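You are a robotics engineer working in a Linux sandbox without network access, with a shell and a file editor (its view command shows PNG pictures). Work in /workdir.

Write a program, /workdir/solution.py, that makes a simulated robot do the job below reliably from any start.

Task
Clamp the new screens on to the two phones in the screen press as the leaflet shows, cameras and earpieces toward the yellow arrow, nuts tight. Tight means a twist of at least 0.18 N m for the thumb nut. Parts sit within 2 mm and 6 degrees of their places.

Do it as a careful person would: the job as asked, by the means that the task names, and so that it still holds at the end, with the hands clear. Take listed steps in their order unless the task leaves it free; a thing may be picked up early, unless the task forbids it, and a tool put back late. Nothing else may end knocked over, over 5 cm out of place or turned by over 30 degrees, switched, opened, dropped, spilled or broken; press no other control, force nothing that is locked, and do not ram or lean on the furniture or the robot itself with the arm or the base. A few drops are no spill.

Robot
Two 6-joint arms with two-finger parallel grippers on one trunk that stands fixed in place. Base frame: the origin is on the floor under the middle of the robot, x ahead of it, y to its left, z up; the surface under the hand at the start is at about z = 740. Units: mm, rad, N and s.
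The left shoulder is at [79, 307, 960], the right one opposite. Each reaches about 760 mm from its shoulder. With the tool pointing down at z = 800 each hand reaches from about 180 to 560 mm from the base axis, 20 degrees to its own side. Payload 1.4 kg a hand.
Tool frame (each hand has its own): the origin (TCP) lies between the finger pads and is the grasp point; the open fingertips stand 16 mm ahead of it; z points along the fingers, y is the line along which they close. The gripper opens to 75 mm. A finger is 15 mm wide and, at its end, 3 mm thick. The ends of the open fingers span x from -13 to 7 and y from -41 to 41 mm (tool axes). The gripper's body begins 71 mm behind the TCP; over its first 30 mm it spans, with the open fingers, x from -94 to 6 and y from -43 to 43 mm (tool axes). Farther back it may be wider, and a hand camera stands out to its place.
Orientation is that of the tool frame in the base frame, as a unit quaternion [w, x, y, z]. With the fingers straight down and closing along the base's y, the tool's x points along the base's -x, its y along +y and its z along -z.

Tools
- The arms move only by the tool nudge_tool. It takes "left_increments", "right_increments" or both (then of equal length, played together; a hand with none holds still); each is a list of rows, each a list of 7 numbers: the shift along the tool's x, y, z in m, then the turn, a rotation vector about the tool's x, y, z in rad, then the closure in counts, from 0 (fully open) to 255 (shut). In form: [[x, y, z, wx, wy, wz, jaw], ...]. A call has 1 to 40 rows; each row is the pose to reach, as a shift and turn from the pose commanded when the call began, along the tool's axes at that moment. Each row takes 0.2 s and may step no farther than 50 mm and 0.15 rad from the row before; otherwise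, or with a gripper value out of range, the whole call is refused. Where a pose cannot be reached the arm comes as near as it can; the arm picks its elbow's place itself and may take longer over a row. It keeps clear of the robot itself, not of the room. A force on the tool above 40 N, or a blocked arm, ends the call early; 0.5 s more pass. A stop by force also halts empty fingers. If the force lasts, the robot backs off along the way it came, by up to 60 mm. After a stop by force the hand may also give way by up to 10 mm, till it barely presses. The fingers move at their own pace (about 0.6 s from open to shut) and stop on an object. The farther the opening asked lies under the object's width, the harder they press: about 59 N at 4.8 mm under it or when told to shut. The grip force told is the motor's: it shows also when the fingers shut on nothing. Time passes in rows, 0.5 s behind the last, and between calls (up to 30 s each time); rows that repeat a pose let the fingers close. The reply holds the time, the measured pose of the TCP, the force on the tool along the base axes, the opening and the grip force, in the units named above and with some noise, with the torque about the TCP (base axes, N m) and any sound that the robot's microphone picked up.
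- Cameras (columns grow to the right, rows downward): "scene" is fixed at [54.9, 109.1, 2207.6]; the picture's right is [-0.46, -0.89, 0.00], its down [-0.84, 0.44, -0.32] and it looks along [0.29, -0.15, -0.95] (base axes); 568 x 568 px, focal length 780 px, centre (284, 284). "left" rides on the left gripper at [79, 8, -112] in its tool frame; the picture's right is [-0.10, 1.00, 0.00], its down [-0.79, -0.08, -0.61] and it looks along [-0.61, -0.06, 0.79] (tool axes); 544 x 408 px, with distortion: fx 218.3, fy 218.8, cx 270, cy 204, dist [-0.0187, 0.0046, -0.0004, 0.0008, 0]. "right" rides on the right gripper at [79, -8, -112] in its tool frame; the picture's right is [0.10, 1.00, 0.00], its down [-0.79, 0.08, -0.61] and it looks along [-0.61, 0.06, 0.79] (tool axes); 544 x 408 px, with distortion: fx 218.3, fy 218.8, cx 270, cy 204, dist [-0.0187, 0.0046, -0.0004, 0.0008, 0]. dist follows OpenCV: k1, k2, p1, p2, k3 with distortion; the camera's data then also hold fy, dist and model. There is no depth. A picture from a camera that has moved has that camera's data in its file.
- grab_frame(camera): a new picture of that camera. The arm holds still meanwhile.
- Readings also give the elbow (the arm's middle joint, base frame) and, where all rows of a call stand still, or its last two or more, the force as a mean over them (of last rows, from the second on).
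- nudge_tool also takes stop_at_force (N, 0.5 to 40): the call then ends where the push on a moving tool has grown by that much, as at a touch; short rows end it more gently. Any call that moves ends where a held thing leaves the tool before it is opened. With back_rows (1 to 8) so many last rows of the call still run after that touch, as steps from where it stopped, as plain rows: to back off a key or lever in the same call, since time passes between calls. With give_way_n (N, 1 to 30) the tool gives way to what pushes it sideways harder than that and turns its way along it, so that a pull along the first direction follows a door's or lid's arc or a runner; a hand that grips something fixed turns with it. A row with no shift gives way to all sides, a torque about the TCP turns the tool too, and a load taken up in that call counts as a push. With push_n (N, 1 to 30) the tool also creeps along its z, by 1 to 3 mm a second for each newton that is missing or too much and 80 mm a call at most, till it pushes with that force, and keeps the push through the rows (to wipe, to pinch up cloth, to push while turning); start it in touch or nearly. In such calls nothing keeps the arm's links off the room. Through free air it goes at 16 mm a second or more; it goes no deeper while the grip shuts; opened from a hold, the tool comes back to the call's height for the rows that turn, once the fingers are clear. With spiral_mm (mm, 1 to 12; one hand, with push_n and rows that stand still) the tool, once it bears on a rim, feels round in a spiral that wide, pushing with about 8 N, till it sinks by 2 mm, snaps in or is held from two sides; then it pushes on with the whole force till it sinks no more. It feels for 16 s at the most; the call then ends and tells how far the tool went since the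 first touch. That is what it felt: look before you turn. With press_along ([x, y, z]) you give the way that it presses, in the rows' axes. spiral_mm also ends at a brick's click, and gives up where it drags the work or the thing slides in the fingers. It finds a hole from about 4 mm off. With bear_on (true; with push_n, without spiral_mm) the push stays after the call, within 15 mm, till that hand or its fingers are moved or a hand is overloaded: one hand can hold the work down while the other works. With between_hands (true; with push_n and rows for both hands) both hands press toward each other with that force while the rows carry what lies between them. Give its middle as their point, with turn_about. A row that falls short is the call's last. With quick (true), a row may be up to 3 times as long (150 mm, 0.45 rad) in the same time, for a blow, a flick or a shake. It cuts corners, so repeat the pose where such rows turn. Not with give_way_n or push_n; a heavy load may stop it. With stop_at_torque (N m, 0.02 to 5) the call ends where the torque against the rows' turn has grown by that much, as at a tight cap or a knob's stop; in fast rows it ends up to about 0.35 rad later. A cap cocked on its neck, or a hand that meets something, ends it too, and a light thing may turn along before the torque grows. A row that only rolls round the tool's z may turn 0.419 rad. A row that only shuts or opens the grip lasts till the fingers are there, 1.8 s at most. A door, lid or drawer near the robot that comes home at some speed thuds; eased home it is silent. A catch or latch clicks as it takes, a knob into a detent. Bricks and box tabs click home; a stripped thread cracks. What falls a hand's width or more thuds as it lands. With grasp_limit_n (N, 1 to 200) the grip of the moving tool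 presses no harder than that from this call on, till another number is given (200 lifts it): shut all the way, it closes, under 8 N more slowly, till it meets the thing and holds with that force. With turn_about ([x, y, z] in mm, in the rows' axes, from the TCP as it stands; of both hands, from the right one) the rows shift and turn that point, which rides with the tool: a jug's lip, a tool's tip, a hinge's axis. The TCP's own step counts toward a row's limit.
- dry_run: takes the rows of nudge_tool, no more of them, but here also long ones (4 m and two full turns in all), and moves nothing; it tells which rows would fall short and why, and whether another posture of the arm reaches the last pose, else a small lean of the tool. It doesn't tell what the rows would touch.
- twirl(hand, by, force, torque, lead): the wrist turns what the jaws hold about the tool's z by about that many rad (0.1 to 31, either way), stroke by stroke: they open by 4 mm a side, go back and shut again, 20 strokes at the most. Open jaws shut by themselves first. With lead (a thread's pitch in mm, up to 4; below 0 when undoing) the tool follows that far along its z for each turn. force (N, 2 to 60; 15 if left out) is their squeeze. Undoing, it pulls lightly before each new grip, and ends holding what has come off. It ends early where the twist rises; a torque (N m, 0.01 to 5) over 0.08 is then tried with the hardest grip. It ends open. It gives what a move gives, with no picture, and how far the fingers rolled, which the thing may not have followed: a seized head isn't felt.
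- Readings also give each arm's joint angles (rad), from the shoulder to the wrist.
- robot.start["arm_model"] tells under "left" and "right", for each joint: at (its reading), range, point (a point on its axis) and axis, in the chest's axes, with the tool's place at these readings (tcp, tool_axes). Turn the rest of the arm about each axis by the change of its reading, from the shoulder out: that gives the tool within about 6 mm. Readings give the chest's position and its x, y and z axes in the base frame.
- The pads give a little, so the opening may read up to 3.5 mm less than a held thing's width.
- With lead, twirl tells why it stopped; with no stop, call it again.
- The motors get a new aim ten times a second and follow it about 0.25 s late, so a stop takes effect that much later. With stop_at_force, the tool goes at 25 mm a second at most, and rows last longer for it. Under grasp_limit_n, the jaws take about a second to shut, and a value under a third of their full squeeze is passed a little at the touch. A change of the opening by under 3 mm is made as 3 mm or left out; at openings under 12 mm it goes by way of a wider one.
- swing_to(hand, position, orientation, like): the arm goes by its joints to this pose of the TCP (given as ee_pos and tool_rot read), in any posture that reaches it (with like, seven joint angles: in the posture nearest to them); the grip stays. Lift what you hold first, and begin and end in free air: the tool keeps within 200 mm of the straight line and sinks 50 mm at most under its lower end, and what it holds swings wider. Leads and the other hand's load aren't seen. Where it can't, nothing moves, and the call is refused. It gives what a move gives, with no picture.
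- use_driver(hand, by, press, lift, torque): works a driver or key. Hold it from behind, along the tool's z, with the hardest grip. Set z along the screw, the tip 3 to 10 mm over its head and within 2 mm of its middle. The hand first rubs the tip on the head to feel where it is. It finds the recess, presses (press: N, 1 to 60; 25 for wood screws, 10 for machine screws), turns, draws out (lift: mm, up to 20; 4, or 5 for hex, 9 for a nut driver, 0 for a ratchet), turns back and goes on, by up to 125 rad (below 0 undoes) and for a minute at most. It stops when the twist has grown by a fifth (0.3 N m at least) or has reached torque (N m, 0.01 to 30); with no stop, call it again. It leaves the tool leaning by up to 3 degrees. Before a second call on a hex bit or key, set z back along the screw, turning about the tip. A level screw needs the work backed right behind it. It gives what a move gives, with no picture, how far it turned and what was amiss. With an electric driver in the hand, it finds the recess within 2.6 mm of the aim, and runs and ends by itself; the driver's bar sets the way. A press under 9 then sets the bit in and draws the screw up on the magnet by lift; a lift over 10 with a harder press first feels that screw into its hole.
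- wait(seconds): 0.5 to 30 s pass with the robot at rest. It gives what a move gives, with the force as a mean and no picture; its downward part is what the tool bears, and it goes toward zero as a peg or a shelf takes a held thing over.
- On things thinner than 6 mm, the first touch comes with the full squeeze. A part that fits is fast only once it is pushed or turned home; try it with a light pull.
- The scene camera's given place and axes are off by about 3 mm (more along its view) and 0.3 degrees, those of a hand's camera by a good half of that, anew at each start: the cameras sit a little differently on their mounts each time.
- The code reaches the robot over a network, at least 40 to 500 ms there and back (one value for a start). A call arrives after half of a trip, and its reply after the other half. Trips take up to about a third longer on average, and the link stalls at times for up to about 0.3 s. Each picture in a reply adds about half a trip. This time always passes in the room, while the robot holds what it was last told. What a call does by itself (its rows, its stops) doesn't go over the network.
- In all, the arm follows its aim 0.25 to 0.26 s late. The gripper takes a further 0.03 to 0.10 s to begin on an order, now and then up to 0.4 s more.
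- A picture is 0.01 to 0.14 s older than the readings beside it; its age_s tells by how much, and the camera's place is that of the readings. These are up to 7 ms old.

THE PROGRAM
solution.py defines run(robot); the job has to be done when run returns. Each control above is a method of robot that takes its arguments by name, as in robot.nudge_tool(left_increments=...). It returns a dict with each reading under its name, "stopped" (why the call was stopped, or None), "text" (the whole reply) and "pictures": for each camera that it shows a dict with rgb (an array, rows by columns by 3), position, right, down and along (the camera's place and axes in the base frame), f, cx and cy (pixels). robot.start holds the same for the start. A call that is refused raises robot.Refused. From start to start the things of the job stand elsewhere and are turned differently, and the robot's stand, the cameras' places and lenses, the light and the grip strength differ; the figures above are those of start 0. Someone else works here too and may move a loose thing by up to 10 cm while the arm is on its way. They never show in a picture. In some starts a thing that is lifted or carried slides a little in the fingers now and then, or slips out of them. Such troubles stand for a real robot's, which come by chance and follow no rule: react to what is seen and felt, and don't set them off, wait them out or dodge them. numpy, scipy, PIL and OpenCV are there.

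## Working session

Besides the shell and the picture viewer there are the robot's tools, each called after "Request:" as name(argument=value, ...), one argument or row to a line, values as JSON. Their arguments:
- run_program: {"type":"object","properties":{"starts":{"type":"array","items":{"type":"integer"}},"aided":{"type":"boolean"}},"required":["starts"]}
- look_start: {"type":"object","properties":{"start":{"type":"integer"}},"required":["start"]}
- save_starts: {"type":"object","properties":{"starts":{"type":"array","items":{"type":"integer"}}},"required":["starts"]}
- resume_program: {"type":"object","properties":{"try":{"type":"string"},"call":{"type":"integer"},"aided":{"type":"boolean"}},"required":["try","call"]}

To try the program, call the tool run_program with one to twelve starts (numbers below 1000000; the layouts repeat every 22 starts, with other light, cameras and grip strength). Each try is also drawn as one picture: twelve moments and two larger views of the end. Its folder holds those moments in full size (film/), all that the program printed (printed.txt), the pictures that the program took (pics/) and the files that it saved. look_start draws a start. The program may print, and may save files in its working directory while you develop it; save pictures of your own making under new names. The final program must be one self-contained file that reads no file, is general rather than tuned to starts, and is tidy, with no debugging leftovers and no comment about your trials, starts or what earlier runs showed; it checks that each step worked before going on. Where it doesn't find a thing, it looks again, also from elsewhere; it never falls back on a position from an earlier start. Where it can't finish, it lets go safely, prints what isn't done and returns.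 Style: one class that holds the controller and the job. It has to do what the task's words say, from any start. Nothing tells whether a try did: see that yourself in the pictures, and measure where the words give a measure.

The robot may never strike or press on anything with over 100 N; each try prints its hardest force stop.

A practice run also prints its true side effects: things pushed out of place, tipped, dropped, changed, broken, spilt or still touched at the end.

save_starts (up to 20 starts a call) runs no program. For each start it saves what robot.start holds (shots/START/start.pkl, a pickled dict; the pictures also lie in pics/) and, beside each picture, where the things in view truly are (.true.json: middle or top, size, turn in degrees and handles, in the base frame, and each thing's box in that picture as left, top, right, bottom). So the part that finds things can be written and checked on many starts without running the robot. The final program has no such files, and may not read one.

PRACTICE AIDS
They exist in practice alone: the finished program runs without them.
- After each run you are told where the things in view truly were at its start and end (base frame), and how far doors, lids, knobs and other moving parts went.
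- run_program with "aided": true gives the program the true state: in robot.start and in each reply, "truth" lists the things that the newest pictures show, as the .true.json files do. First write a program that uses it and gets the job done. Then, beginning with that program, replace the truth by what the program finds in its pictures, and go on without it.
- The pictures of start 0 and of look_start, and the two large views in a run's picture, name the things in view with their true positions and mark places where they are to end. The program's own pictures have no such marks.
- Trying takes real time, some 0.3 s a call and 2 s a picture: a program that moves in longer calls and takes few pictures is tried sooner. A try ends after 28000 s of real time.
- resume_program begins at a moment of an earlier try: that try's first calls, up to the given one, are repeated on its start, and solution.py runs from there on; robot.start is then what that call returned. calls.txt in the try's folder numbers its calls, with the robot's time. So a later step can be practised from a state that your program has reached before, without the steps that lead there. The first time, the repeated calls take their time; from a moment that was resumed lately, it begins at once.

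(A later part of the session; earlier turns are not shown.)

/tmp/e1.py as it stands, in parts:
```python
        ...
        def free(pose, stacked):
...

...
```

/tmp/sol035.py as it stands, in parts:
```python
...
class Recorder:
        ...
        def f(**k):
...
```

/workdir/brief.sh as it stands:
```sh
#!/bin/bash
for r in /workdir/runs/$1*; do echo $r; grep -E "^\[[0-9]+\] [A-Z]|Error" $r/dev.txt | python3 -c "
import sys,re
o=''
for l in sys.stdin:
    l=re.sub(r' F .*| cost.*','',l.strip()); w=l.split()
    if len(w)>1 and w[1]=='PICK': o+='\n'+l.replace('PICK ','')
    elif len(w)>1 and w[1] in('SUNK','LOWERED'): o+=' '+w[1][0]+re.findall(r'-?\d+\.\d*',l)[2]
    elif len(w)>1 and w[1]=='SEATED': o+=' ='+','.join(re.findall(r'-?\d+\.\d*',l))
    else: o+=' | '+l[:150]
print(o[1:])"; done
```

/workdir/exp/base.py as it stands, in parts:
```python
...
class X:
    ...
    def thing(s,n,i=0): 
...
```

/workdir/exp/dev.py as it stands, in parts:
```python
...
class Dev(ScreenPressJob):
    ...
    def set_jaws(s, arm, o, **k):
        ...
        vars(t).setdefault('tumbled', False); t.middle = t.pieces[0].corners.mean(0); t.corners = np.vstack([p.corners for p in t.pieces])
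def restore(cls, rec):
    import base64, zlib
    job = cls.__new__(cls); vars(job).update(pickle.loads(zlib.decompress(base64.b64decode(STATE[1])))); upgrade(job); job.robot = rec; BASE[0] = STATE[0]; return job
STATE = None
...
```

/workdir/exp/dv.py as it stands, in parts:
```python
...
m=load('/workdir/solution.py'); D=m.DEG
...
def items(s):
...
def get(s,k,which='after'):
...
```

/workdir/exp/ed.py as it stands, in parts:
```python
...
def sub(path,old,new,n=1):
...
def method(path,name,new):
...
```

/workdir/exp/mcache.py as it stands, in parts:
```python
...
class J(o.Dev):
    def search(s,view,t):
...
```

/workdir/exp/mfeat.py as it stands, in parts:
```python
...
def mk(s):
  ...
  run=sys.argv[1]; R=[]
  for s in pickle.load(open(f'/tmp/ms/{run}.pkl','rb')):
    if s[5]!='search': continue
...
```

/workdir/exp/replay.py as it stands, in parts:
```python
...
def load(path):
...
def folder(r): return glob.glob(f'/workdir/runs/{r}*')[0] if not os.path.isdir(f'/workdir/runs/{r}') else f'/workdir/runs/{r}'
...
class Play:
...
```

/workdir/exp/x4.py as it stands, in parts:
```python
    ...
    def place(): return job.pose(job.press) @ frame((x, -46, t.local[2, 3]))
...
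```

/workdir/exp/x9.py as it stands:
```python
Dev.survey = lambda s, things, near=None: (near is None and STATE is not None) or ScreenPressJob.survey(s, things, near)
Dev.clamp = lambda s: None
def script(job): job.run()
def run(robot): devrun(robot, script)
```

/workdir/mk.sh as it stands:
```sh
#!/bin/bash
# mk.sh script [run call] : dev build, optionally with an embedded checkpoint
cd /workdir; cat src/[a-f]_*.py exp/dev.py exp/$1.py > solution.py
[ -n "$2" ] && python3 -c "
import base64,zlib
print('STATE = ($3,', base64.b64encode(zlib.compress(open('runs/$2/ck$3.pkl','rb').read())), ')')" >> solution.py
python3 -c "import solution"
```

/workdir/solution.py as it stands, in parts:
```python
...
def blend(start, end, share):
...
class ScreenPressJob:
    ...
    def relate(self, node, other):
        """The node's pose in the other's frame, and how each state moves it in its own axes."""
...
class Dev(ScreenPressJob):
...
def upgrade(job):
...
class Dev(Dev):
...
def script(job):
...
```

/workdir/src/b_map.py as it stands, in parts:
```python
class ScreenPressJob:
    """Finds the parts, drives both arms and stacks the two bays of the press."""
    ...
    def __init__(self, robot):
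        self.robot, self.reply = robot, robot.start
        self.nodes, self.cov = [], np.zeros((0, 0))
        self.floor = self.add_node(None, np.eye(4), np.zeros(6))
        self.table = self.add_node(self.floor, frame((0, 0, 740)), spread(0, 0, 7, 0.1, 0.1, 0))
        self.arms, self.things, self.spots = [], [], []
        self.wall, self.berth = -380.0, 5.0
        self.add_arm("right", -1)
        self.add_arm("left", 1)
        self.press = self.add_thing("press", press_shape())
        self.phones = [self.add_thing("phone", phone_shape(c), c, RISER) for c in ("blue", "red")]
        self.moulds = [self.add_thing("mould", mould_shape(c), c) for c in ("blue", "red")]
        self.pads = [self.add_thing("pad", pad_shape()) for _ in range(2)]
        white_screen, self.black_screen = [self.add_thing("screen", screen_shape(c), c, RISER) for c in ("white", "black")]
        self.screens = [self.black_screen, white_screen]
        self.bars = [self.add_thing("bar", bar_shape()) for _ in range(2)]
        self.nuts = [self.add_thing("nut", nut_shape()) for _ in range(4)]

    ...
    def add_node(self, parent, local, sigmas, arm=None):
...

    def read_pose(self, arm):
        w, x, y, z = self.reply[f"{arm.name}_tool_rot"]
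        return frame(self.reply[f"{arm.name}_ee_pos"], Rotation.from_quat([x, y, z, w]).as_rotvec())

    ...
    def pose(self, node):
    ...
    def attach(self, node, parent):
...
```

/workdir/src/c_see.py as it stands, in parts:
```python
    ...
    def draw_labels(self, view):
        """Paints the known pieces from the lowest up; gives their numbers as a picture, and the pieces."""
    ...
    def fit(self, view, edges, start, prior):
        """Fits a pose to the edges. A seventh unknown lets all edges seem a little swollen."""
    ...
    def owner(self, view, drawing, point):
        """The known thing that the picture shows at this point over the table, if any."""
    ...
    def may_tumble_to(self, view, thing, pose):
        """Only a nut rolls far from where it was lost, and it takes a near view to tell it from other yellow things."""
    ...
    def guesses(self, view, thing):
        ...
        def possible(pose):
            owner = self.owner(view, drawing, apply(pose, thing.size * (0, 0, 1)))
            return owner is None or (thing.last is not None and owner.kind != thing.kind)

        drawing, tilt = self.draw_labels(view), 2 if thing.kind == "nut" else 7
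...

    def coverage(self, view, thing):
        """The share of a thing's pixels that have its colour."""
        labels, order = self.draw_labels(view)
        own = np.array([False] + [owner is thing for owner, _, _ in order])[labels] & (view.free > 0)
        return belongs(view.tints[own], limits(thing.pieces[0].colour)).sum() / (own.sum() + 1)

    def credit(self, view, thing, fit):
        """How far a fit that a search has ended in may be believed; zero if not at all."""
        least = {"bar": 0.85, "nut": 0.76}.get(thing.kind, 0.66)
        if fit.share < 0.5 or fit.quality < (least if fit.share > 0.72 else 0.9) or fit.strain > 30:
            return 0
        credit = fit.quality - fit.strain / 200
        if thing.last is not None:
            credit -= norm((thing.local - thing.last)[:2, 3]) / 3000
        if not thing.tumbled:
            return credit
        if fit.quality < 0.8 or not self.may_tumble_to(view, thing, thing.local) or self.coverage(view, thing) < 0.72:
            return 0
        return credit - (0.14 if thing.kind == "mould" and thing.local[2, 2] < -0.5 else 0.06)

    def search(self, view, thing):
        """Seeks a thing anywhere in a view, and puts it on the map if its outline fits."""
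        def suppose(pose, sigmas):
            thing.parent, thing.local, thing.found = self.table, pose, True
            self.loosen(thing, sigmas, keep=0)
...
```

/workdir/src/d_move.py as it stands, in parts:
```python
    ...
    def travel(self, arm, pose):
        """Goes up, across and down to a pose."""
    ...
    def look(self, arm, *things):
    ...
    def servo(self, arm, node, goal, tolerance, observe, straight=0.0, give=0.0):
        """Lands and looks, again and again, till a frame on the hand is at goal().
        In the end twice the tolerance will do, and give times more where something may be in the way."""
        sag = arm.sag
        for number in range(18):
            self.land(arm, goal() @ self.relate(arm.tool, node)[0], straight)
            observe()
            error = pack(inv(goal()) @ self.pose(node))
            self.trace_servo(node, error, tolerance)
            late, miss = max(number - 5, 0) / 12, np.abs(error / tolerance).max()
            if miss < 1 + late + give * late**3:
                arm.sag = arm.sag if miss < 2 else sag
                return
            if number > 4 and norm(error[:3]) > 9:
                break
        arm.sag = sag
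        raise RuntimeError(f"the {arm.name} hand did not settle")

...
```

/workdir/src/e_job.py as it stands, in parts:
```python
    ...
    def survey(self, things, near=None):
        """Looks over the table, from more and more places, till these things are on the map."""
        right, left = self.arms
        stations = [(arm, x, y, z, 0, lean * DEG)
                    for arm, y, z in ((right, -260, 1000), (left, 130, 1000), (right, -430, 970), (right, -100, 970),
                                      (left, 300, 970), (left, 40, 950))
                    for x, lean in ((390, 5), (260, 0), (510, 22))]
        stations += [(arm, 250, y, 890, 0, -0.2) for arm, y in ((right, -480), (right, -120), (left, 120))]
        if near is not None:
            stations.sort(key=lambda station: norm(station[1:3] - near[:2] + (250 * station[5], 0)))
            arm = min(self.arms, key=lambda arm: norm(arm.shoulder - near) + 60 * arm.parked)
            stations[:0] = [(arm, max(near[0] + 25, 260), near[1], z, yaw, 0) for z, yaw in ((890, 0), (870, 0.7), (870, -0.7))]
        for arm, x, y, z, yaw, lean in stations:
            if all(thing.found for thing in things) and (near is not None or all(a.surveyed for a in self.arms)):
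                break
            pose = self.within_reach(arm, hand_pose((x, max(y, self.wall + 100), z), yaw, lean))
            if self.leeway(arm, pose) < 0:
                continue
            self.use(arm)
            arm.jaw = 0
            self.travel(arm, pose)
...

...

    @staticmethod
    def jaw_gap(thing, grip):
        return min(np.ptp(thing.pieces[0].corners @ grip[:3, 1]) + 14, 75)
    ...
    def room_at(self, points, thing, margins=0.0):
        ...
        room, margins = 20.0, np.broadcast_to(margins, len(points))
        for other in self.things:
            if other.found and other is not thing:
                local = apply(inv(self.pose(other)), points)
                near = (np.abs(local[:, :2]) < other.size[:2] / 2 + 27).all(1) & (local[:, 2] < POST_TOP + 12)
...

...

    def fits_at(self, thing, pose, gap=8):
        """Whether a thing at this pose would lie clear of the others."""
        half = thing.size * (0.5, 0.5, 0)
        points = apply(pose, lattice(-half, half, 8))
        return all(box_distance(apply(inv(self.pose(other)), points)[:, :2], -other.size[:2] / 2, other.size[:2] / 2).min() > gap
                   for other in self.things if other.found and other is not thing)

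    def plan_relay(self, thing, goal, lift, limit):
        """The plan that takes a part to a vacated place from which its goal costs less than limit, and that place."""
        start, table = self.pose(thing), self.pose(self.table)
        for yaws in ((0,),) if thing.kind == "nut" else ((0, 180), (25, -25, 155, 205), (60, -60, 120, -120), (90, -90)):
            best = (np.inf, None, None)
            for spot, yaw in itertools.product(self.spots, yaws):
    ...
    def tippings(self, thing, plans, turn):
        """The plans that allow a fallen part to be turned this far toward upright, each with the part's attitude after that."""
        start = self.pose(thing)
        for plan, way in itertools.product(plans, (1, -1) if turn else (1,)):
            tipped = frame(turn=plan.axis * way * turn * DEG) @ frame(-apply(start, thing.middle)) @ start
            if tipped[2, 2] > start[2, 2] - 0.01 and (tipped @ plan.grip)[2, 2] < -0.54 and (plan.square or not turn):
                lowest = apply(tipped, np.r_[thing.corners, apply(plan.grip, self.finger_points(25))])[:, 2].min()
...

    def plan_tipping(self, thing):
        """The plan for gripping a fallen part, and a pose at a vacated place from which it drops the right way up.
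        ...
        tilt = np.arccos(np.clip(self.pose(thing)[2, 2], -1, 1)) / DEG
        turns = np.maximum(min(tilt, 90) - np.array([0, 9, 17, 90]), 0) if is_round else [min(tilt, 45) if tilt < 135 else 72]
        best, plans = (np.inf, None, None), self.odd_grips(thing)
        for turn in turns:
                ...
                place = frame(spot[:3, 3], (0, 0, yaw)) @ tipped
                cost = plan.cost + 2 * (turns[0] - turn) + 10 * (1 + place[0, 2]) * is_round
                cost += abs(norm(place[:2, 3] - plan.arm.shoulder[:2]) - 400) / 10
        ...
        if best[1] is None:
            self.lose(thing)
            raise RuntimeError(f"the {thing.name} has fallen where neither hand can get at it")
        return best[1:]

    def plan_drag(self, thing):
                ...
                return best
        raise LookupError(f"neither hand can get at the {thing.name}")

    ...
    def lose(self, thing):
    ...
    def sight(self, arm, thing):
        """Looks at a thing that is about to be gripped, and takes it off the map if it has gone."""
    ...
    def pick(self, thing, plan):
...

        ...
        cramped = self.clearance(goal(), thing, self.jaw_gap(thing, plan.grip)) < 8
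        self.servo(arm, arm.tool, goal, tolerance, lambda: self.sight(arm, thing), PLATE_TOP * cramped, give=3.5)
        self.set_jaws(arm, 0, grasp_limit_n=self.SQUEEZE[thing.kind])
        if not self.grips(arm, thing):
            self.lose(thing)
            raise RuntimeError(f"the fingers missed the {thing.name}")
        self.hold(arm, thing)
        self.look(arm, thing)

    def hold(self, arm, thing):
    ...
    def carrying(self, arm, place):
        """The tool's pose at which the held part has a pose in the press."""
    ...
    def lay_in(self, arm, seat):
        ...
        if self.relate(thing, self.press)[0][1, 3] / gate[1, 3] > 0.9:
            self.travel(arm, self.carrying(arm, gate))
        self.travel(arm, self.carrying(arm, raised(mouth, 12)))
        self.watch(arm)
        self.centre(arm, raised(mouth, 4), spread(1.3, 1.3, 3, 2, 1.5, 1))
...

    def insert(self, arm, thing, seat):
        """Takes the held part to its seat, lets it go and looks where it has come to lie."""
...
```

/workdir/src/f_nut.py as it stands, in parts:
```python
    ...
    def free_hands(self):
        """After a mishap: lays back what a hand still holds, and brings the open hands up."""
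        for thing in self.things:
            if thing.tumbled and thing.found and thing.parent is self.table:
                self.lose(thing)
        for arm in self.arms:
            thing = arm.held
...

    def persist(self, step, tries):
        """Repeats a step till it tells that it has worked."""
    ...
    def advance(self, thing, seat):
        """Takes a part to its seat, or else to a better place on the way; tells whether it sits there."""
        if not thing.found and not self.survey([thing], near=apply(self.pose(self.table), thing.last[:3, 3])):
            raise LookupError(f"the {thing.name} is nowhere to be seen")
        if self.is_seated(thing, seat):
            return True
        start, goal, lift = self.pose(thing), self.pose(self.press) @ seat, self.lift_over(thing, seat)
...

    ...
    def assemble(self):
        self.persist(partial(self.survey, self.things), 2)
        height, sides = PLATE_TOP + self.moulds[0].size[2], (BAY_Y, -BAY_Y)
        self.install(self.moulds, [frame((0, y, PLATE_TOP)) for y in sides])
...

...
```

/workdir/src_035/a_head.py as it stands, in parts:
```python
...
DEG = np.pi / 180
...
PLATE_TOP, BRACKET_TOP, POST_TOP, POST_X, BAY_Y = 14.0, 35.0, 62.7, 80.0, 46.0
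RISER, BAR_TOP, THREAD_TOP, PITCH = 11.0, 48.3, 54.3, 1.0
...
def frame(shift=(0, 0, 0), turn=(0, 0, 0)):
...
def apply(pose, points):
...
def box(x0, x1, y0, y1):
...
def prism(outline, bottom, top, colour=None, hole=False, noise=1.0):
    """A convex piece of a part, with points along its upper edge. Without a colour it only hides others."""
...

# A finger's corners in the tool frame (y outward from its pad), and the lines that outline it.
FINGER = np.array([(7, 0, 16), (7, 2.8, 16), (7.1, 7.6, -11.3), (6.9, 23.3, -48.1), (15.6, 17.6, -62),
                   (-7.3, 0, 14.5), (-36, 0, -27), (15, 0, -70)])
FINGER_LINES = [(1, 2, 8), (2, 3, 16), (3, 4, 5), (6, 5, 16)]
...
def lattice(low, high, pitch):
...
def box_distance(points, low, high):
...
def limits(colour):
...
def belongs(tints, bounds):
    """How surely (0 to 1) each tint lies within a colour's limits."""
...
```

View /workdir/v/a.png

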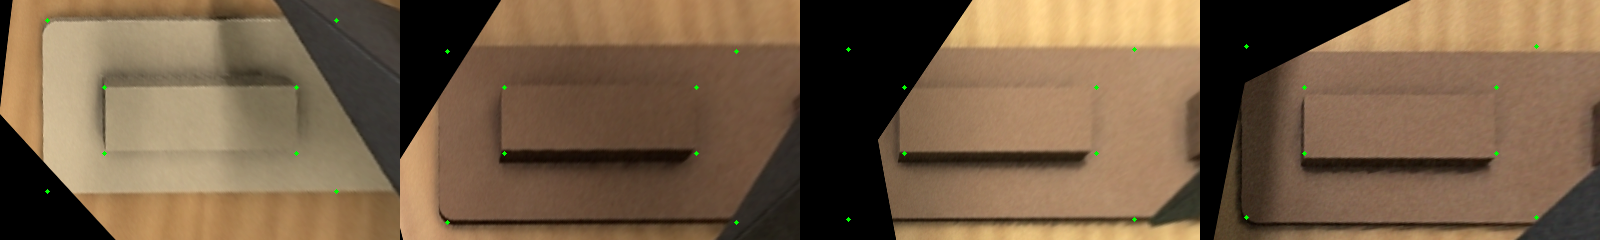

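```bash
cd /workdir && cp -r src src_039 && python3 - <<'E'
import sys; sys.path.insert(0,'exp')
from ed import *
sub('a_','''

# A finger's corners''','''

# The block under each phone and screen, and its share of the mat, which is taken as thicker so that fingers keep off its edge.
TRAY = [prism(box(-48, 48, -16, 16), 0, RISER), prism(box(-78, 78, -46, 46), 0, 6.7)]

# A finger's corners''')
sub('b_','self.arms, self.things, self.spots = [], [], []','self.arms, self.things, self.fixtures, self.spots = [], [], [], []')
sub('b_','''    def read_pose(self''','''    def add_tray(self, thing):
        """Maps what a phone or screen lies on."""
        for piece in TRAY:
            fixture = self.add_node(thing, frame((0, 0, -RISER)), np.zeros(6))
            vars(fixture).update(pieces=[piece], size=np.ptp(piece.corners, axis=0), corners=piece.corners, found=True)
            self.attach(fixture, self.table)
            self.fixtures.append(fixture)

    def read_pose(self''')
sub('f_','''        height, sides = PLATE_TOP''','''        for thing in self.phones + self.screens:
            self.add_tray(thing)
        height, sides = PLATE_TOP''')
sub('e_','''        for other in self.things:
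            if other.found and other is not thing:
                local''','''        for other in self.things + self.fixtures:
            if other.found and other is not thing:
                local''')
method('e_','fits_at','''
    def fits_at(self, thing, pose, gap=8):
        """Whether a thing at this pose would lie clear of the others, and of the trays unless it is on top of them."""
        half = thing.corners.max(0) * (1, 1, 0)
        points, height = apply(pose, lattice(-half, half, 8)), (pose - self.pose(self.table))[2, 3]
        for other in self.things + [fixture for fixture in self.fixtures if fixture.size[2] > height + 4.5]:
            if other.found and other is not thing:
                reach = other.corners.max(0)[:2]
                if box_distance(apply(inv(self.pose(other)), points)[:, :2], -reach, reach).min() < gap:
                    return False
        return True
''')
# mould attitude
method('c_','coverage','''
    def coverage(self, view, thing):
        """The share of a thing's pixels that have its colour, and how much of that colour spills over its outline."""
        labels, order = self.draw_labels(view)
        colour = thing.pieces[0].colour
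        own = np.array([False] + [owner is thing for owner, _, _ in order])[labels]
        alike = np.array([False] + [piece.colour == colour for _, piece, _ in order])[labels]
        around = (cv2.dilate(own.astype(np.uint8), np.ones((15, 15))) > 0) & ~own & ~alike
        area = view.free[own].sum() + 1
        return [belongs(view.tints[part & (view.free > 0)], limits(colour)).sum() / area for part in (own, around)]
''')
method('c_','credit','''
    def credit(self, view, thing, fit):
        """How far a fit that a search has ended in may be believed; zero if not at all.
        A mould has much the same edges either way up, but not the same silhouette."""
        least = {"bar": 0.85, "nut": 0.76}.get(thing.kind, 0.66)
        if fit.share < 0.5 or fit.quality < (least if fit.share > 0.72 else 0.9) or fit.strain > 30:
            return 0
        if thing.last is None:
            return fit.quality - fit.strain / 200
        quality, least = fit.quality, 0.8
        if thing.kind in self.TUMBLES:
            filled, spilt = self.coverage(view, thing)
            if thing.kind == "mould":
                quality, least = quality - 3 * spilt, 0.67
            if thing.tumbled and (quality < least or filled < 0.75 or not self.may_tumble_to(view, thing, thing.local)):
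                return 0
        return quality - fit.strain / 200 - norm((thing.local - thing.last)[:2, 3]) / 3000 - 0.05 * thing.tumbled
''')
sub('e_','''            self.lose(thing)
            raise RuntimeError(f"the {thing.name} is not where it was")''','''            self.lose(thing)
            if thing.tumbled:
                self.search(view, thing)
            raise RuntimeError(f"the {thing.name} is not where it was")''')
sub('e_','''        self.servo(arm, arm.tool, goal, tolerance, lambda: self.sight(arm, thing), PLATE_TOP * cramped, give=3.5)
        self.set_jaws(arm, 0, grasp_limit_n=self.SQUEEZE[thing.kind])
''','''        try:
            self.servo(arm, arm.tool, goal, tolerance, lambda: self.sight(arm, thing), PLATE_TOP * cramped, give=3.5)
        except RuntimeError:
            if thing.tumbled:
                self.lose(thing)
            raise
        self.set_jaws(arm, 0, grasp_limit_n=self.SQUEEZE[thing.kind])
''')
sub('f_','''        for thing in self.things:
            if thing.tumbled and thing.found and thing.parent is self.table:
                self.lose(thing)
''','')
sub('e_','''        start = self.pose(thing)
        for plan, way in itertools.product(plans, (1, -1) if turn else (1,)):''','''        start, steepest = self.pose(thing), (57 if thing.kind == "nut" else 77) * DEG
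        for plan, way in itertools.product(plans, (1, -1) if turn else (1,)):''')
sub('e_','''(tipped @ plan.grip)[2, 2] < -0.54 and (plan.square or not turn):''','''(tipped @ plan.grip)[2, 2] < -np.cos(steepest) and (plan.square or not turn):''')
sub('e_','''        turns = np.maximum(min(tilt, 90) - np.array([0, 9, 17, 90]), 0) if is_round else [min(tilt, 45) if tilt < 135 else 72]
''','''        turns = [min(tilt, 45) if tilt < 125 else tilt - 110, 0]
        if is_round:
            turns = np.maximum(min(tilt, 90) - np.array([0, 9, 17, 90]), 0)
''')
s=open('exp/dev.py').read()
s=s.replace("def restore(cls, rec):","""    if not hasattr(job, 'fixtures'):
        job.fixtures, seen = [], []
        for p in [p for p in job.spots if p[2, 3] > 9] + [t.local for t in job.phones + job.screens if t.found and not hasattr(t, 'home')]:
            if all(norm((p - q)[:3, 3]) > 60 for q in seen): seen.append(p); job.add_tray(job.add_node(job.table, p, np.zeros(6)))
def restore(cls, rec):""")
open('exp/dev.py','w').write(s)
E
sed -n '/def lose/,/^$/p' src/e_job.py; ./mk.sh x5; (python3 exp/mkck.py 039_start5 24; python3 exp/mkck.py 039_start17 63;  python3 exp/mkck.py 039_start21 69) & (python3 exp/mkck.py 039_start1 172; grep "DROP white" runs/039_start2/dev.txt); wait
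```

```text
    def lose(self, thing):
        thing.found, thing.known, thing.last = False, False, self.relate(thing, self.table)[0]

[167] DROP white screen [  28. -174.   28.]25
64
70
173
```

```bash
cd /workdir && cat > exp/mrun.py <<'E'
from mfeat import *
run=sys.argv[1]; o=[]
for s in pickle.load(open(f'/tmp/ms/{run}.pkl','rb')):
    if s[5]!='search': continue
    job,view,t=mk(s); job.debug=lambda *a:None; job.search(view,t)
    w=f"{s[0]}:"+('%.0f'%(np.arccos(t.local[2,2])/D) if t.found else '-')
    if t.found and t.tumbled:
        t0=time.time()
        try: p,pl=job.plan_tipping(t); w+='>%.0f(%s%.0f,%.0fs)'%(np.arccos(pl[2,2])/D,p.arm.name[0],p.lean/D,time.time()-t0)
        except RuntimeError: w+='>X'
    o.append(w)
print(run.replace('_start','_'),*o)
E
time (ls /tmp/ms/*.pkl | xargs -n1 basename | sed 's/.pkl//' | OMP_NUM_THREADS=1 xargs -P2 -L1 python3 exp/mrun.py | sort); python3 exp/mkck.py 039_start2 167
```

```text
034_11 27:0 60:1
034_13 27:1 65:- 67:90>45(r0,0s) 69:- 71:- 74:- 77:- 80:90>45(r0,0s) 82:91>46(r0,0s) 99:1
034_15 29:14 31:14
034_6 20:1 30:- 32:- 34:- 36:- 38:56>11(r0,0s) 52:2
034_9 27:- 29:- 31:- 33:- 35:- 37:- 39:- 41:73>28(r36,0s) 61:0
035_41 27:14
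035_74 29:0 70:0
035_78 20:1
035_80 29:15 32:14
037_0 27:- 29:- 31:- 33:- 35:- 37:- 39:- 41:72>27(r36,0s) 89:0
037_11 52:0
037_13 27:0 66:21
037_3 27:0
037_6 25:12
037_7 25:- 27:- 29:- 31:- 33:90>45(r27,0s) 49:1
037_9 57:- 59:91>46(r9,0s) 102:0 137:- 139:- 141:- 143:- 145:- 147:- 149:- 151:2
039_0 29:0
039_1 25:1 67:- 69:90>45(r18,0s) 83:0
039_10 27:- 33:0
039_14 29:0
039_17 29:0 66:- 68:167>136(r45,0s) 343:- 345:179>112(r45,0s) 348:- 350:179>111(r45,0s)
039_2 27:13
039_20 21:1
039_21 31:0 73:- 75:90>45(r27,0s) 77:- 79:- 81:- 84:- 86:- 88:90>45(r27,0s) 90:90>45(r27,0s) 96:- 98:- 100:-
039_4 20:0
039_5 27:- 29:167>110(r0,0s) 31:164>110(r0,0s)
real	4m31.537s
user	8m47.083s
sys	0m1.611s
168
```

```bash
cd /workdir && python3 - <<'E'
import sys; sys.path.insert(0,'exp')
from ed import *
sub('e_','if tilt < 125 else tilt - 110, 0]','if tilt < 125 else 72, 0]')
sub('e_','+ 10 * (1 + place[0, 2]) * is_round','+ (10 * (1 + place[0, 2]) if is_round else 30 * (1 - place[2, 2]))')
E
./mk.sh x9 039_start5 25
```

```text
(no output)
```

Request:
resume_program(
  try="039_start5",
  call=25,
  aided=true,
)

```text
start 5: the program ran to its end; ended at 629 s after 247 calls; force stops 0; side effects: none; picture: runs/040_start5/film.png
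truly, at the start (base frame, mm): screen press middle [494.0, -185.0, 781.0], turned -102.0 degrees; blue phone mould middle [552.0, -34.0, 760.0], turned -97.0 degrees; screenless blue phone middle [423.0, 151.0, 764.0], turned -108.0 degrees; black phone screen middle [567.0, 104.0, 762.0], turned -108.0 degrees; pressure pad middle [378.0, 1.0, 753.0], turned -96.0 degrees; pressure bar middle [283.0, -152.0, 754.0], turned -19.0 degrees; red phone mould middle [478.0, -358.0, 760.0], turned -108.0 degrees; screenless red phone middle [281.0, -423.0, 764.0], turned -103.0 degrees; white phone screen middle [429.0, -456.0, 762.0], turned -103.0 degrees; pressure pad middle [306.0, -318.0, 753.0], turned -109.0 degrees; pressure bar middle [349.0, -157.0, 754.0], turned -14.0 degrees; thumb nut middle [683.0, -110.0, 757.0], turned -114.0 degrees; thumb nut middle [643.0, -191.0, 757.0], turned -109.0 degrees; thumb nut middle [645.0, -476.0, 757.0], turned 106.0 degrees; thumb nut middle [620.0, -370.0, 757.0], turned 126.0 degrees; beige parts mat middle [355.0, -440.0, 755.0], turned -103.0 degrees
truly, at the end (base frame, mm): screen press middle [494.0, -185.0, 781.0], turned -102.0 degrees; blue phone mould middle [503.0, -140.0, 774.0], turned -102.0 degrees; screenless blue phone middle [502.0, -141.0, 775.0], turned -102.0 degrees; black phone screen middle [552.0, 33.0, 753.0], turned -105.0 degrees; pressure pad middle [378.0, 1.0, 753.0], turned -96.0 degrees; pressure bar middle [283.0, -152.0, 754.0], turned -19.0 degrees; red phone mould middle [484.0, -230.0, 774.0], turned -102.0 degrees; screenless red phone middle [483.0, -230.0, 775.0], turned -102.0 degrees; white phone screen middle [484.0, -230.0, 779.0], turned -102.0 degrees; pressure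 pad middle [306.0, -318.0, 753.0], turned -109.0 degrees; pressure bar middle [349.0, -157.0, 754.0], turned -14.0 degrees; thumb nut middle [683.0, -110.0, 757.0], turned -114.0 degrees; thumb nut middle [643.0, -191.0, 757.0], turned -109.0 degrees; thumb nut middle [645.0, -476.0, 757.0], turned 106.0 degrees; thumb nut middle [620.0, -370.0, 757.0], turned 126.0 degrees; beige parts mat middle [355.0, -440.0, 755.0], turned -103.0 degrees
truly, parts that move: return box right front ear turns from 90 (shut) to 0 (open) degrees: 0 at the start, 0 to 0 on the way, 0 at the end
Trying again: the blue phone has shifted in the fingers.
Trying again: stopped in row 11 (left hand): the held thing left the tool; the commanded pose is now the measured one.
Giving up: neither hand can get at the black screen.
Not in place: pad, pad, black screen, bar, bar, nut, nut, nut, nut
Nuts that are not tight: 4
calls 247 real 625 cpu 52
```

```bash
cd /workdir && ./brief.sh 040 | cut -c1-260; tail -25 runs/040_start5/dev.txt | grep -E "see|cand" | tail -8; cat > exp/plans.py <<'E'
"""plans.py RUN CK: load a checkpoint for interactive checks"""
from dv import *
def ck(run,c):
    job=m.Dev.__new__(m.Dev); vars(job).update(pickle.load(open(f'{folder(run)}/ck{c}.pkl','rb'))); m.upgrade(job); job.robot=m.SimpleNamespace(log=[]); return job
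E
cat > exp/mkend.py <<'E'
"""mkend.py RUN method: checkpoint (ck0) at the last call of a planning method"""
from dv import *
import io,contextlib
run=sys.argv[1]; o=load(folder(run)+'/solution.py'); o.checkpoint=lambda j:None; rb=Play(run,int(sys.argv[3]) if len(sys.argv)>3 else 10**6)
def f(s,*a):
    d={k:v for k,v in vars(s).items() if k not in('robot','view')}; d['reply']={k:v for k,v in s.reply.items() if k!='pictures'}
    pickle.dump(d,open(f'{folder(run)}/ck0.pkl','wb')); print(len(rb.log),file=sys.stderr)
    return getattr(o.Dev,sys.argv[2])(s,*a)
J=type('J',(o.Dev,),{sys.argv[2]:f})
try:
    with contextlib.redirect_stdout(io.StringIO()): o.script(o.restore(J,rb) if o.STATE else J(rb))
except End: pass
E
python3 exp/mkend.py 040_start5 plan_drag; cat > /tmp/q.py <<'E'
import sys; sys.path.insert(0,'/workdir/exp')
from plans import *
j=ck('040_start5',0); t=j.black_screen; s=j.pose(t); print(t.local[:3].round(2))
for f in j.fixtures[::2]+[j.press]+j.pads: print(j.relate(f,t)[0][:3,3].round())
print(j.plan(t,s,s,rough=True))
for a in (0,30,-30,180,90,-90):
    for l in (30,50,70):
        sh=m.frame((l*np.cos(a*D),l*np.sin(a*D),0)); short=m.blend(s,sh@s,.8); print(a,l,j.fits_at(t,sh@s,8),bool(j.plan(t,short,short)),end=' | ')
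    print()
E
python3 /tmp/q.py
```

```text
/workdir/runs/040_start5
[4] red mould right lean 18 | [12] DOWN [ 475. -356.   39.]
[21] red mould right lean 18 | [27] DOWN [ 475. -356.   38.]
[36] red mould right lean 5 S-4.7 L25.1 L0.9 =-0.3,-0.8,0.1,0.1,0.1,0.1
[62] blue mould right lean 30 S-4.1 L35. L35.1 L35.1 L35.1 L35.1 L27.5 L0.5 =0.8,0.1,0.4,-0.,0.1,-0.
[102] red phone right lean 5 L1.7 =0.4,0.1,-0.1,-0.,0.1,0.1
[122] blue phone left lean 40 | [144] HITCH the blue phone has shifted in the fingers | [146] HITCH the blue phone has shifted in the fingers | [148] HITCH the blue phone has shifted in the fingers | [148] TROUBLE the blue phone has shifted in the fingers | [1
[164] blue phone left lean 30 | [174] DOWN [553. -39.   0.]
[181] blue phone right lean 20 L1.3 =-0.2,-0.8,0.1,0.1,0.2,-0.
[206] white screen right lean 5 L4.2 =0.1,0.,-0.1,0.1,0.1,-0.2
[228] black screen left lean 40 | [240] HITCH stopped in row 11 (left hand): the held thing left the tool; the commanded pose is now the measured one | [240] TROUBLE stopped in row 11 (left hand): the held thing left the tool; the commanded pose is now the mea
[237]       see blascr:0.79/0 blumou:0.98/1 nut:0.96/0 nut:0.94/2 
[239]       see blascr:0.91/3 blumou:0.77/0 nut:0.74/0 nut:0.96/1 [ -8.2   0.4  15.7  -0.6 139.4  -1.7]
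[245]       see pre:1.00/3 blumou:0.90/0 blupho:0.98/0 redmou:0.95/0 whiscr:0.89/0 
[245]   cand black screen [559.  30.   0.] [0. 0. 1.] 0.66 0.88 2
[245]   cand black screen [ 817. -150.    0.] [0. 0. 1.] 1.00 0.51 8
[245]   cand black screen [ 565. -138.    0.] [0. 0. 1.] 0.38 0.82 2
[245]   cand black screen [559.  27.  11.] [0. 0. 1.] 0.68 0.88 3
[245]   cand black screen [ 718. -375.   11.] [0. 0. 1.] 1.00 0.83 12
[[  -0.7   -0.7    0.1  728.3]
 [   0.7   -0.6    0.3 -382.6]
 [  -0.2    0.2    1.    19.3]]
[ 593. -116.  112.]
[274. 356. -51.]
[ 462. -193.  106.]
[150. 267. -53.]
[ 592. -115.  112.]
[274. 359. -52.]
[ 460. -192.  105.]
[150. 271. -54.]
[301.  48.  23.]
[333. 273. -22.]
[513.  15.  68.]
None
0 30 True False | 0 50 True False | 0 70 True False | 
30 30 True False | 30 50 True False | 30 70 True False | 
-30 30 True False | -30 50 True False | -30 70 True False | 
180 30 True False | 180 50 False False | 180 70 False False | 
90 30 True False | 90 50 True False | 90 70 True False | 
-90 30 True False | -90 50 True False | -90 70 True False | 245
```

```bash
cd /workdir && grep -E "^\[(1[34][0-9])\] +(see|servo|jaws)" runs/040_start5/dev.txt | cut -c1-170; python3 exp/ov.py 040_start5:144,245
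```

```text
[132]       see blupho:0.96/1M blumou:0.82/4 redmou:0.93/0 redpho:0.87/0 blascr:0.90/2 nut:0.77/0 nut:0.73/0 [ -7.9  -0.   16.5   0.1 139.    0.2]
[134]       see blupho:0.68/1M blumou:0.96/0 redmou:0.95/0 redpho:0.86/0 blascr:0.88/0 nut:0.63/0 nut:0.67/0 [ -8.   -0.1  16.3   0.4 137.1   0.4]
[134]    servo blue phone [ 2.1 56.1 -3.4  8.4  3.1  5.8] 43.2
[136]       see pre:1.00/0 blupho:0.92/4M blumou:0.96/0 redmou:0.87/2 redpho:0.81/0 blascr:0.88/1 nut:0.68/0 [ -8.8   0.   15.8   0.9 134.7   0. ]
[136]    servo blue phone [ 2.1 55.7 -3.5  8.4  3.8  6.5] 42.9
[138]       see pre:0.93/0 blupho:0.96/2M blumou:0.89/0 redmou:0.66/0 redpho:0.84/0 blascr:0.83/0 nut:0.83/1 [-20.9   0.2  16.3   0.8 133.7  -0.4]
[138]    servo blue phone [15.1 56.9 -6.7  8.5  2.4  6.3] 43.7
[140]       see pre:0.97/1 blupho:1.00/0M blumou:0.96/0 redmou:0.96/0 redpho:0.85/0 blascr:0.88/1 nut:0.76/0 [-17.    0.2  15.5   0.5 126.3  -0.7]
[140]    servo blue phone [ 2.5 54.4 -8.1  7.7  7.   7.3] 41.8
[142]       see pre:0.95/0 blupho:0.81/2M blumou:0.73/0 redmou:1.00/0 blascr:0.90/2 nut:0.91/0 [-17.8   0.6  17.7  -0.2 124.1  -2. ]
[142]    servo blue phone [ 3.3 54.2 -9.5  8.8  3.   6.9] 41.7
[144]       see pre:0.81/0 blumou:0.66/0 redmou:1.00/0 blascr:0.88/1 nut:0.91/0 [-17.8   0.6  17.7  -0.2 124.1  -2. ]
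[146]       see pre:0.94/3 blumou:0.85/0 redmou:0.89/0 redpho:0.83/0 nut:0.68/0 nut:0.90/2 nut:0.96/0 [-17.8   0.6  17.7  -0.2 124.1  -2. ]
[148]       see pre:0.95/1 blumou:0.93/2M redmou:0.94/4M redpho:0.73/1 nut:0.74/0 nut:0.72/0 nut:0.79/7 [-17.8   0.6  17.7  -0.2 124.1  -2. ]
```

View /workdir/v/a.png

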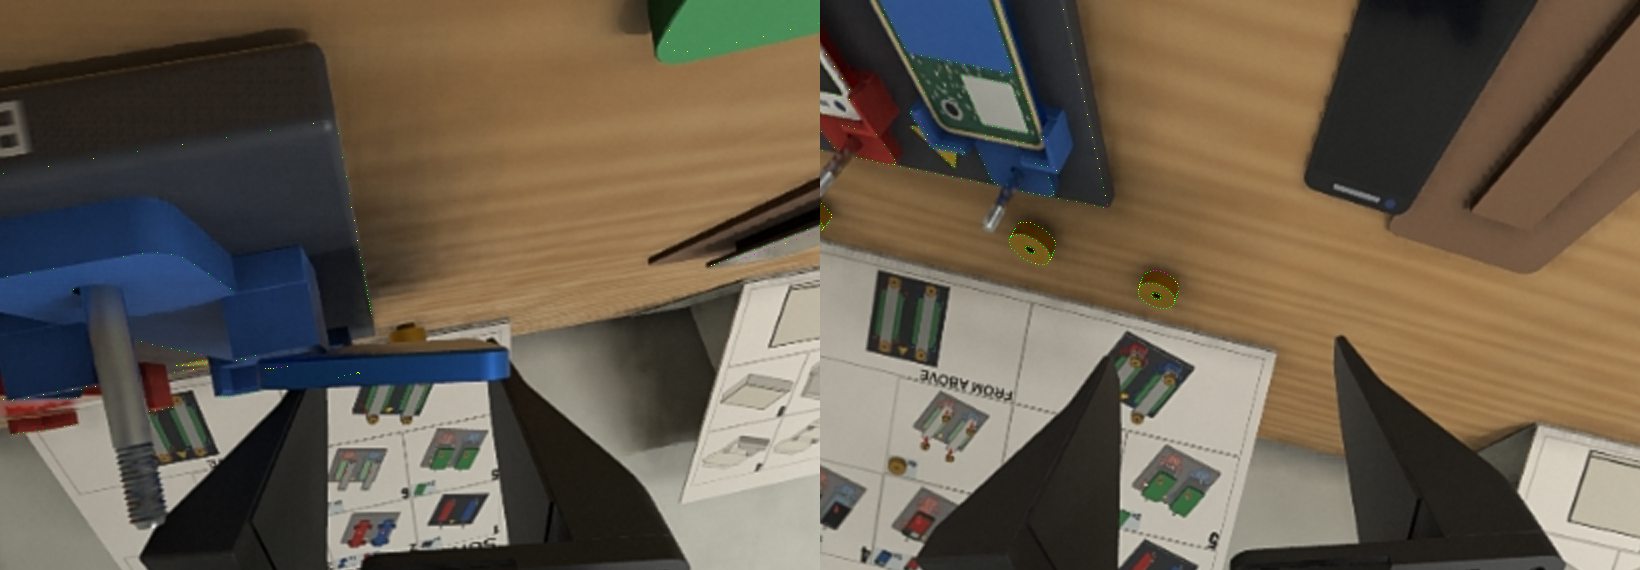

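```bash
cd /workdir && grep -E "^\[(12[2-9]|13[0-5])\] " runs/040_start5/dev.txt | cut -c1-170; python3 exp/ov.py 040_start5:132,134; sed -n '/def hold/,/^$/p' src/e_job.py | head -3; grep -h "servo .*\(phone\|screen\|pad\)" runs/035*/dev.txt runs/039*/dev.txt | awk '$NF>15' | wc -l
```

```text
[122]       see pre:0.89/1 redpho:0.89/0 redmou:0.96/0 blumou:0.96/0 whiscr:1.00/0 nut:0.95/0 
[122] SEATED red phone [ 0.4  0.1 -0.1 -0.   0.1  0.1] F [array([-5.6, -0.3, -1.3]), array([3. , 1. , 1.5])]
[122] PICK blue phone left lean 40 cost 45 [-7.2  0.  16.3] at [426.2 149.2 757.1]
[123]       drive r 18 want [-675 -792  574  302   16 -394] miss [ 2 -4 -2 -8  5  3] sag [-1 -2  0 -2  4 -2]
[124]       drive l 27 want [ -994   305   435 -1438    56  -149] miss [-2  0 -1  7  3 -1] sag [0 0 0 0 0 0]
[125]       see blupho:0.98/3 pre:1.00/0 pad:1.00/0 blascr:0.97/1 blumou:0.89/0 bar:0.87/0 
[126]       drive l 13 want [ -12  148   44 -197   22  -11] miss [-3  1 -3 10  0  2] sag [0 0 0 0 0 0]
[127]       see blupho:0.94/0 pre:1.00/0 pad:0.94/0 blascr:0.97/0 blumou:0.96/0 redmou:0.97/0 
[127]    servo tool [ 1.6 -0.6  0.4  0.1  0.5  0.3] 0.4
[128]    jaws 0 55.4 14.7
[129]       see blupho:0.95/0 pre:1.00/0 pad:0.99/0 blascr:0.96/0 blumou:0.89/0 redmou:0.97/0 [ -7.6   0.   14.1   0.  140.1   0.1]
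[130]       drive l 39 want [ -313   550 -1133   656   256  -337] miss [ 0  4  3  5 -1  3] sag [ 1  0  1 -4  0 -1]
[131]       drive l 20 want [-130  216 -522  334   72 -116] miss [ 40 -13  23  85  96  13] sag [ 1  0  1 -4  0 -1]
[132]       see blupho:0.96/1M blumou:0.82/4 redmou:0.93/0 redpho:0.87/0 blascr:0.90/2 nut:0.77/0 nut:0.73/0 [ -7.9  -0.   16.5   0.1 139.    0.2]
[133]       drive l 10 want [ -52  -19   50 -156  -87  -20] miss [ 41   0   3 100 120  14] sag [ 1  0  1 -4  0 -1]
[134]       see blupho:0.68/1M blumou:0.96/0 redmou:0.95/0 redpho:0.86/0 blascr:0.88/0 nut:0.63/0 nut:0.67/0 [ -8.   -0.1  16.3   0.4 137.1   0.4]
[134]    servo blue phone [ 2.1 56.1 -3.4  8.4  3.1  5.8] 43.2
[135]       drive l 10 want [ -48  -27   65 -172  -98    0] miss [ 42  -1   3 104 116   8] sag [-4 -1  0 -9 -5 -6]
    def hold(self, arm, thing):
        """Hangs a thing on the tool in the map; the fingers have centred it between them."""
        thing.home = self.relate(thing, self.table)[0]
0
```

View /workdir/v/a.png

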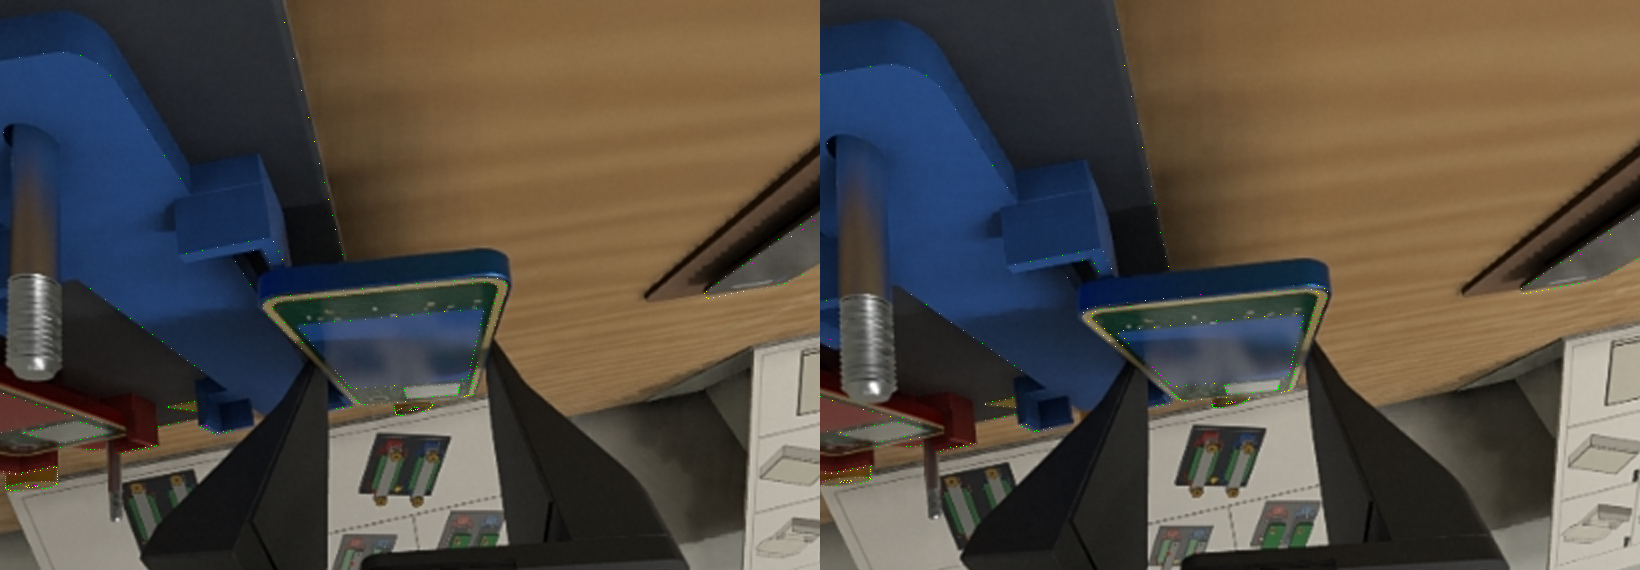

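```bash
cd /workdir && cat > /tmp/q.py <<'E'
import sys; sys.path.insert(0,'/workdir/exp')
from replay import *
import io,contextlib
run='040_start5'; o=load(folder(run)+'/solution.py'); o.checkpoint=lambda j:None; rb=Play(run,180); P={}; out=[]
class J(o.Dev):
    def drive(s,arm,path,*a,**k):
        n=len(rb.log)+1
        if n==131: P['p']=np.array([arm.joints,*path]); P['l']=arm.held.local.copy()
        if n in(131,133,166,173):
            arm=s.arms[1]; j=arm.joints; out.append(f'model at {n}')
            for q in P['p'][::3]:
                arm.joints=q; M=s.relate(arm.tool,s.press)[0]@P['l']; out[-1]+=' | y%.0f z%.0f/%.0f'%(M[1,3],*o.apply(M,np.array([(-59,-28,0),(59,-28,0)]))[:,2])
            arm.joints=j
        super().drive(arm if n not in(131,133,166,173) else s.arms[1],path,*a,**k)
try:
    with contextlib.redirect_stdout(io.StringIO()): o.script(o.restore(J,rb))
except End: pass
print(*out,sep='\n'); print(rb.all[130][2]['text'][:300])
E
python3 /tmp/q.py
```

```text
model at 131 | y132 z24/23 | y131 z37/36 | y118 z48/47 | y96 z48/47 | y71 z48/47 | y53 z48/47 | y46 z47/47
model at 133 | y137 z19/17 | y136 z32/30 | y124 z43/41 | y101 z43/41 | y77 z42/40 | y58 z41/40 | y52 z41/40
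clock: 376.6
left_ee_pos: [502.4, -104.3, 813.6]
left_tool_rot: [0.352, 0.108, 0.929, 0.031]
left_wrist_force: [-3.6, 11.9, 3.5]
left_moment: [0.03, 0.15, 0.19]
left_gripper_width: 55.4
left_grasp_force: 14.5
left_joint angles: [0.845, 1.157, 0.0, 0.796, 0.648, 2.073, 0.469]
left_elbow: [234.0, 104.
```

```bash
cd /workdir && python3 - <<'E'
import sys; sys.path.insert(0,'exp')
from ed import *
sub('e_','''            self.travel(arm, self.carrying(arm, gate))
''','''            self.travel(arm, self.carrying(arm, gate))
            self.look(arm, self.press, thing)
''')
sub('d_','if number > 4 and norm(error[:3]) > 9:','if norm(error[:3]) > (9 if number > 4 else 25):')
sub('e_','''            stations[:0] = [(arm, max(near[0] + 25, 260), near[1], z, yaw, 0) for z, yaw in ((890, 0), (870, 0.7), (870, -0.7))]
''','''            stations[:0] = [(arm, max(near[0] + ahead, 260), near[1], z, yaw, 0)
                            for ahead, z, yaw in ((25, 890, 0), (-25, 900, 0), (25, 870, 0.7), (25, 870, -0.7))]
''')
sub('c_','''            return owner is None or (thing.last is not None and owner.kind != thing.kind)
''','''            if thing.last is None:
                return owner is None
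            near = thing.kind == "nut" or norm((pose - thing.last)[:2, 3]) < 190
            return near and (owner is None or owner.kind != thing.kind)
''')
sub('f_','''        if not thing.found and not self.survey([thing], near=apply(self.pose(self.table), thing.last[:3, 3])):
            raise LookupError(f"the {thing.name} is nowhere to be seen")
''','''        if not thing.found and not self.survey([thing], near=apply(self.pose(self.table), thing.last[:3, 3])):
            thing.last = None
            self.find([thing])
''')
sub('f_','''        self.persist(partial(self.survey, self.things), 2)
''','''        self.find(self.things)
''')
sub('f_','''    @staticmethod
    def lift_over''','''    def find(self, things):
        """Puts things on the map that may lie anywhere on the table."""
        try:
            self.persist(partial(self.survey, things), 2)
        except RuntimeError:
            missing = [thing.name for thing in things if not thing.found]
            if missing:
                raise LookupError("there is no sign of the " + ", the ".join(missing))

    @staticmethod
    def lift_over''')
sub('e_','''        raise LookupError(f"neither hand can get at the {thing.name}")''','''        self.lose(thing)
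        raise RuntimeError(f"neither hand can get at the {thing.name}")''')
s=open('exp/x9.py').read()
open('exp/x9.py','w').write('''Dev.find = lambda s, things: (things is s.things and STATE is not None) or ScreenPressJob.find(s, things)
def _tray(s, t):
    if STATE is None or t.kind is None: ScreenPressJob.add_tray(s, t)
Dev.add_tray = _tray
'''+s.split('\n',1)[1])
E
cat exp/x9.py; cat exp/x5.py; sed -n 1,47p exp/dev.py | grep -n "install\|checkpoint"; ./mk.sh x9 039_start1 173
```

```text
Dev.find = lambda s, things: (things is s.things and STATE is not None) or ScreenPressJob.find(s, things)
def _tray(s, t):
    if STATE is None or t.kind is None: ScreenPressJob.add_tray(s, t)
Dev.add_tray = _tray
Dev.clamp = lambda s: None
def script(job): job.run()
def run(robot): devrun(robot, script)
def script(job): job.run()
def run(robot): devrun(robot, script)
36:        if hasattr(s.robot, '_r') and isinstance(s.robot, Recorder): checkpoint(s)
39:        if isinstance(s.robot, Recorder): checkpoint(s)
```

Request:
resume_program(
  try="039_start1",
  call=173,
  aided=true,
)

```text
start 1: the program ran to its end; ended at 1029 s after 321 calls; force stops 0; side effects: none; picture: runs/041_start1/film.png
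truly, at the start (base frame, mm): screen press middle [402.0, -222.0, 773.0], turned -108.0 degrees; blue phone mould middle [486.0, -87.0, 753.0], turned -103.0 degrees; screenless blue phone middle [365.0, 64.0, 756.0], turned -109.0 degrees; black phone screen middle [509.0, 14.0, 754.0], turned -109.0 degrees; pressure pad middle [320.0, -35.0, 746.0], turned 78.0 degrees; pressure bar middle [199.0, -189.0, 747.0], turned -14.0 degrees; red phone mould middle [381.0, -387.0, 753.0], turned -105.0 degrees; screenless red phone middle [183.0, -513.0, 756.0], turned -93.0 degrees; white phone screen middle [335.0, -520.0, 754.0], turned -93.0 degrees; pressure pad middle [212.0, -352.0, 746.0], turned 71.0 degrees; pressure bar middle [263.0, -197.0, 747.0], turned -15.0 degrees; thumb nut middle [563.0, -258.0, 750.0], turned -25.0 degrees; thumb nut middle [601.0, -141.0, 750.0], turned 163.0 degrees; thumb nut middle [615.0, -438.0, 750.0], turned 153.0 degrees; thumb nut middle [521.0, -473.0, 750.0], turned -90.0 degrees; brown parts mat middle [437.0, 39.0, 748.0], turned -109.0 degrees
truly, at the end (base frame, mm): screen press middle [402.0, -222.0, 773.0], turned -108.0 degrees; blue phone mould middle [417.0, -179.0, 767.0], turned -108.0 degrees; screenless blue phone middle [417.0, -179.0, 767.0], turned -108.0 degrees; black phone screen middle [416.0, -179.0, 772.0], turned -108.0 degrees; pressure pad middle [416.0, -179.0, 777.0], turned 72.0 degrees; pressure bar middle [388.0, -266.0, 785.0], turned -108.0 degrees; red phone mould middle [388.0, -266.0, 767.0], turned -108.0 degrees; screenless red phone middle [388.0, -266.0, 767.0], turned -108.0 degrees; white phone screen middle [388.0, -266.0, 772.0], turned -108.0 degrees; pressure pad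 middle [388.0, -266.0, 777.0], turned 72.0 degrees; pressure bar middle [416.0, -179.0, 785.0], turned -108.0 degrees; thumb nut middle [492.0, -203.0, 804.0], turned -152.0 degrees; thumb nut middle [340.0, -154.0, 804.0], turned 145.0 degrees; thumb nut middle [464.0, -290.0, 804.0], turned 146.0 degrees; thumb nut middle [312.0, -242.0, 804.0], turned 177.0 degrees; beige parts mat middle [259.0, -516.0, 748.0], turned -93.0 degrees
truly, parts that move: return box inner wall turns from 90 (shut) to 0 (open) degrees: 0 at the start, 0 to 0 on the way, 0 at the end
Trying again: the fingers missed the white screen.
Both screens are clamped on, and all four nuts are tight.
calls 321 real 782 cpu 43
```

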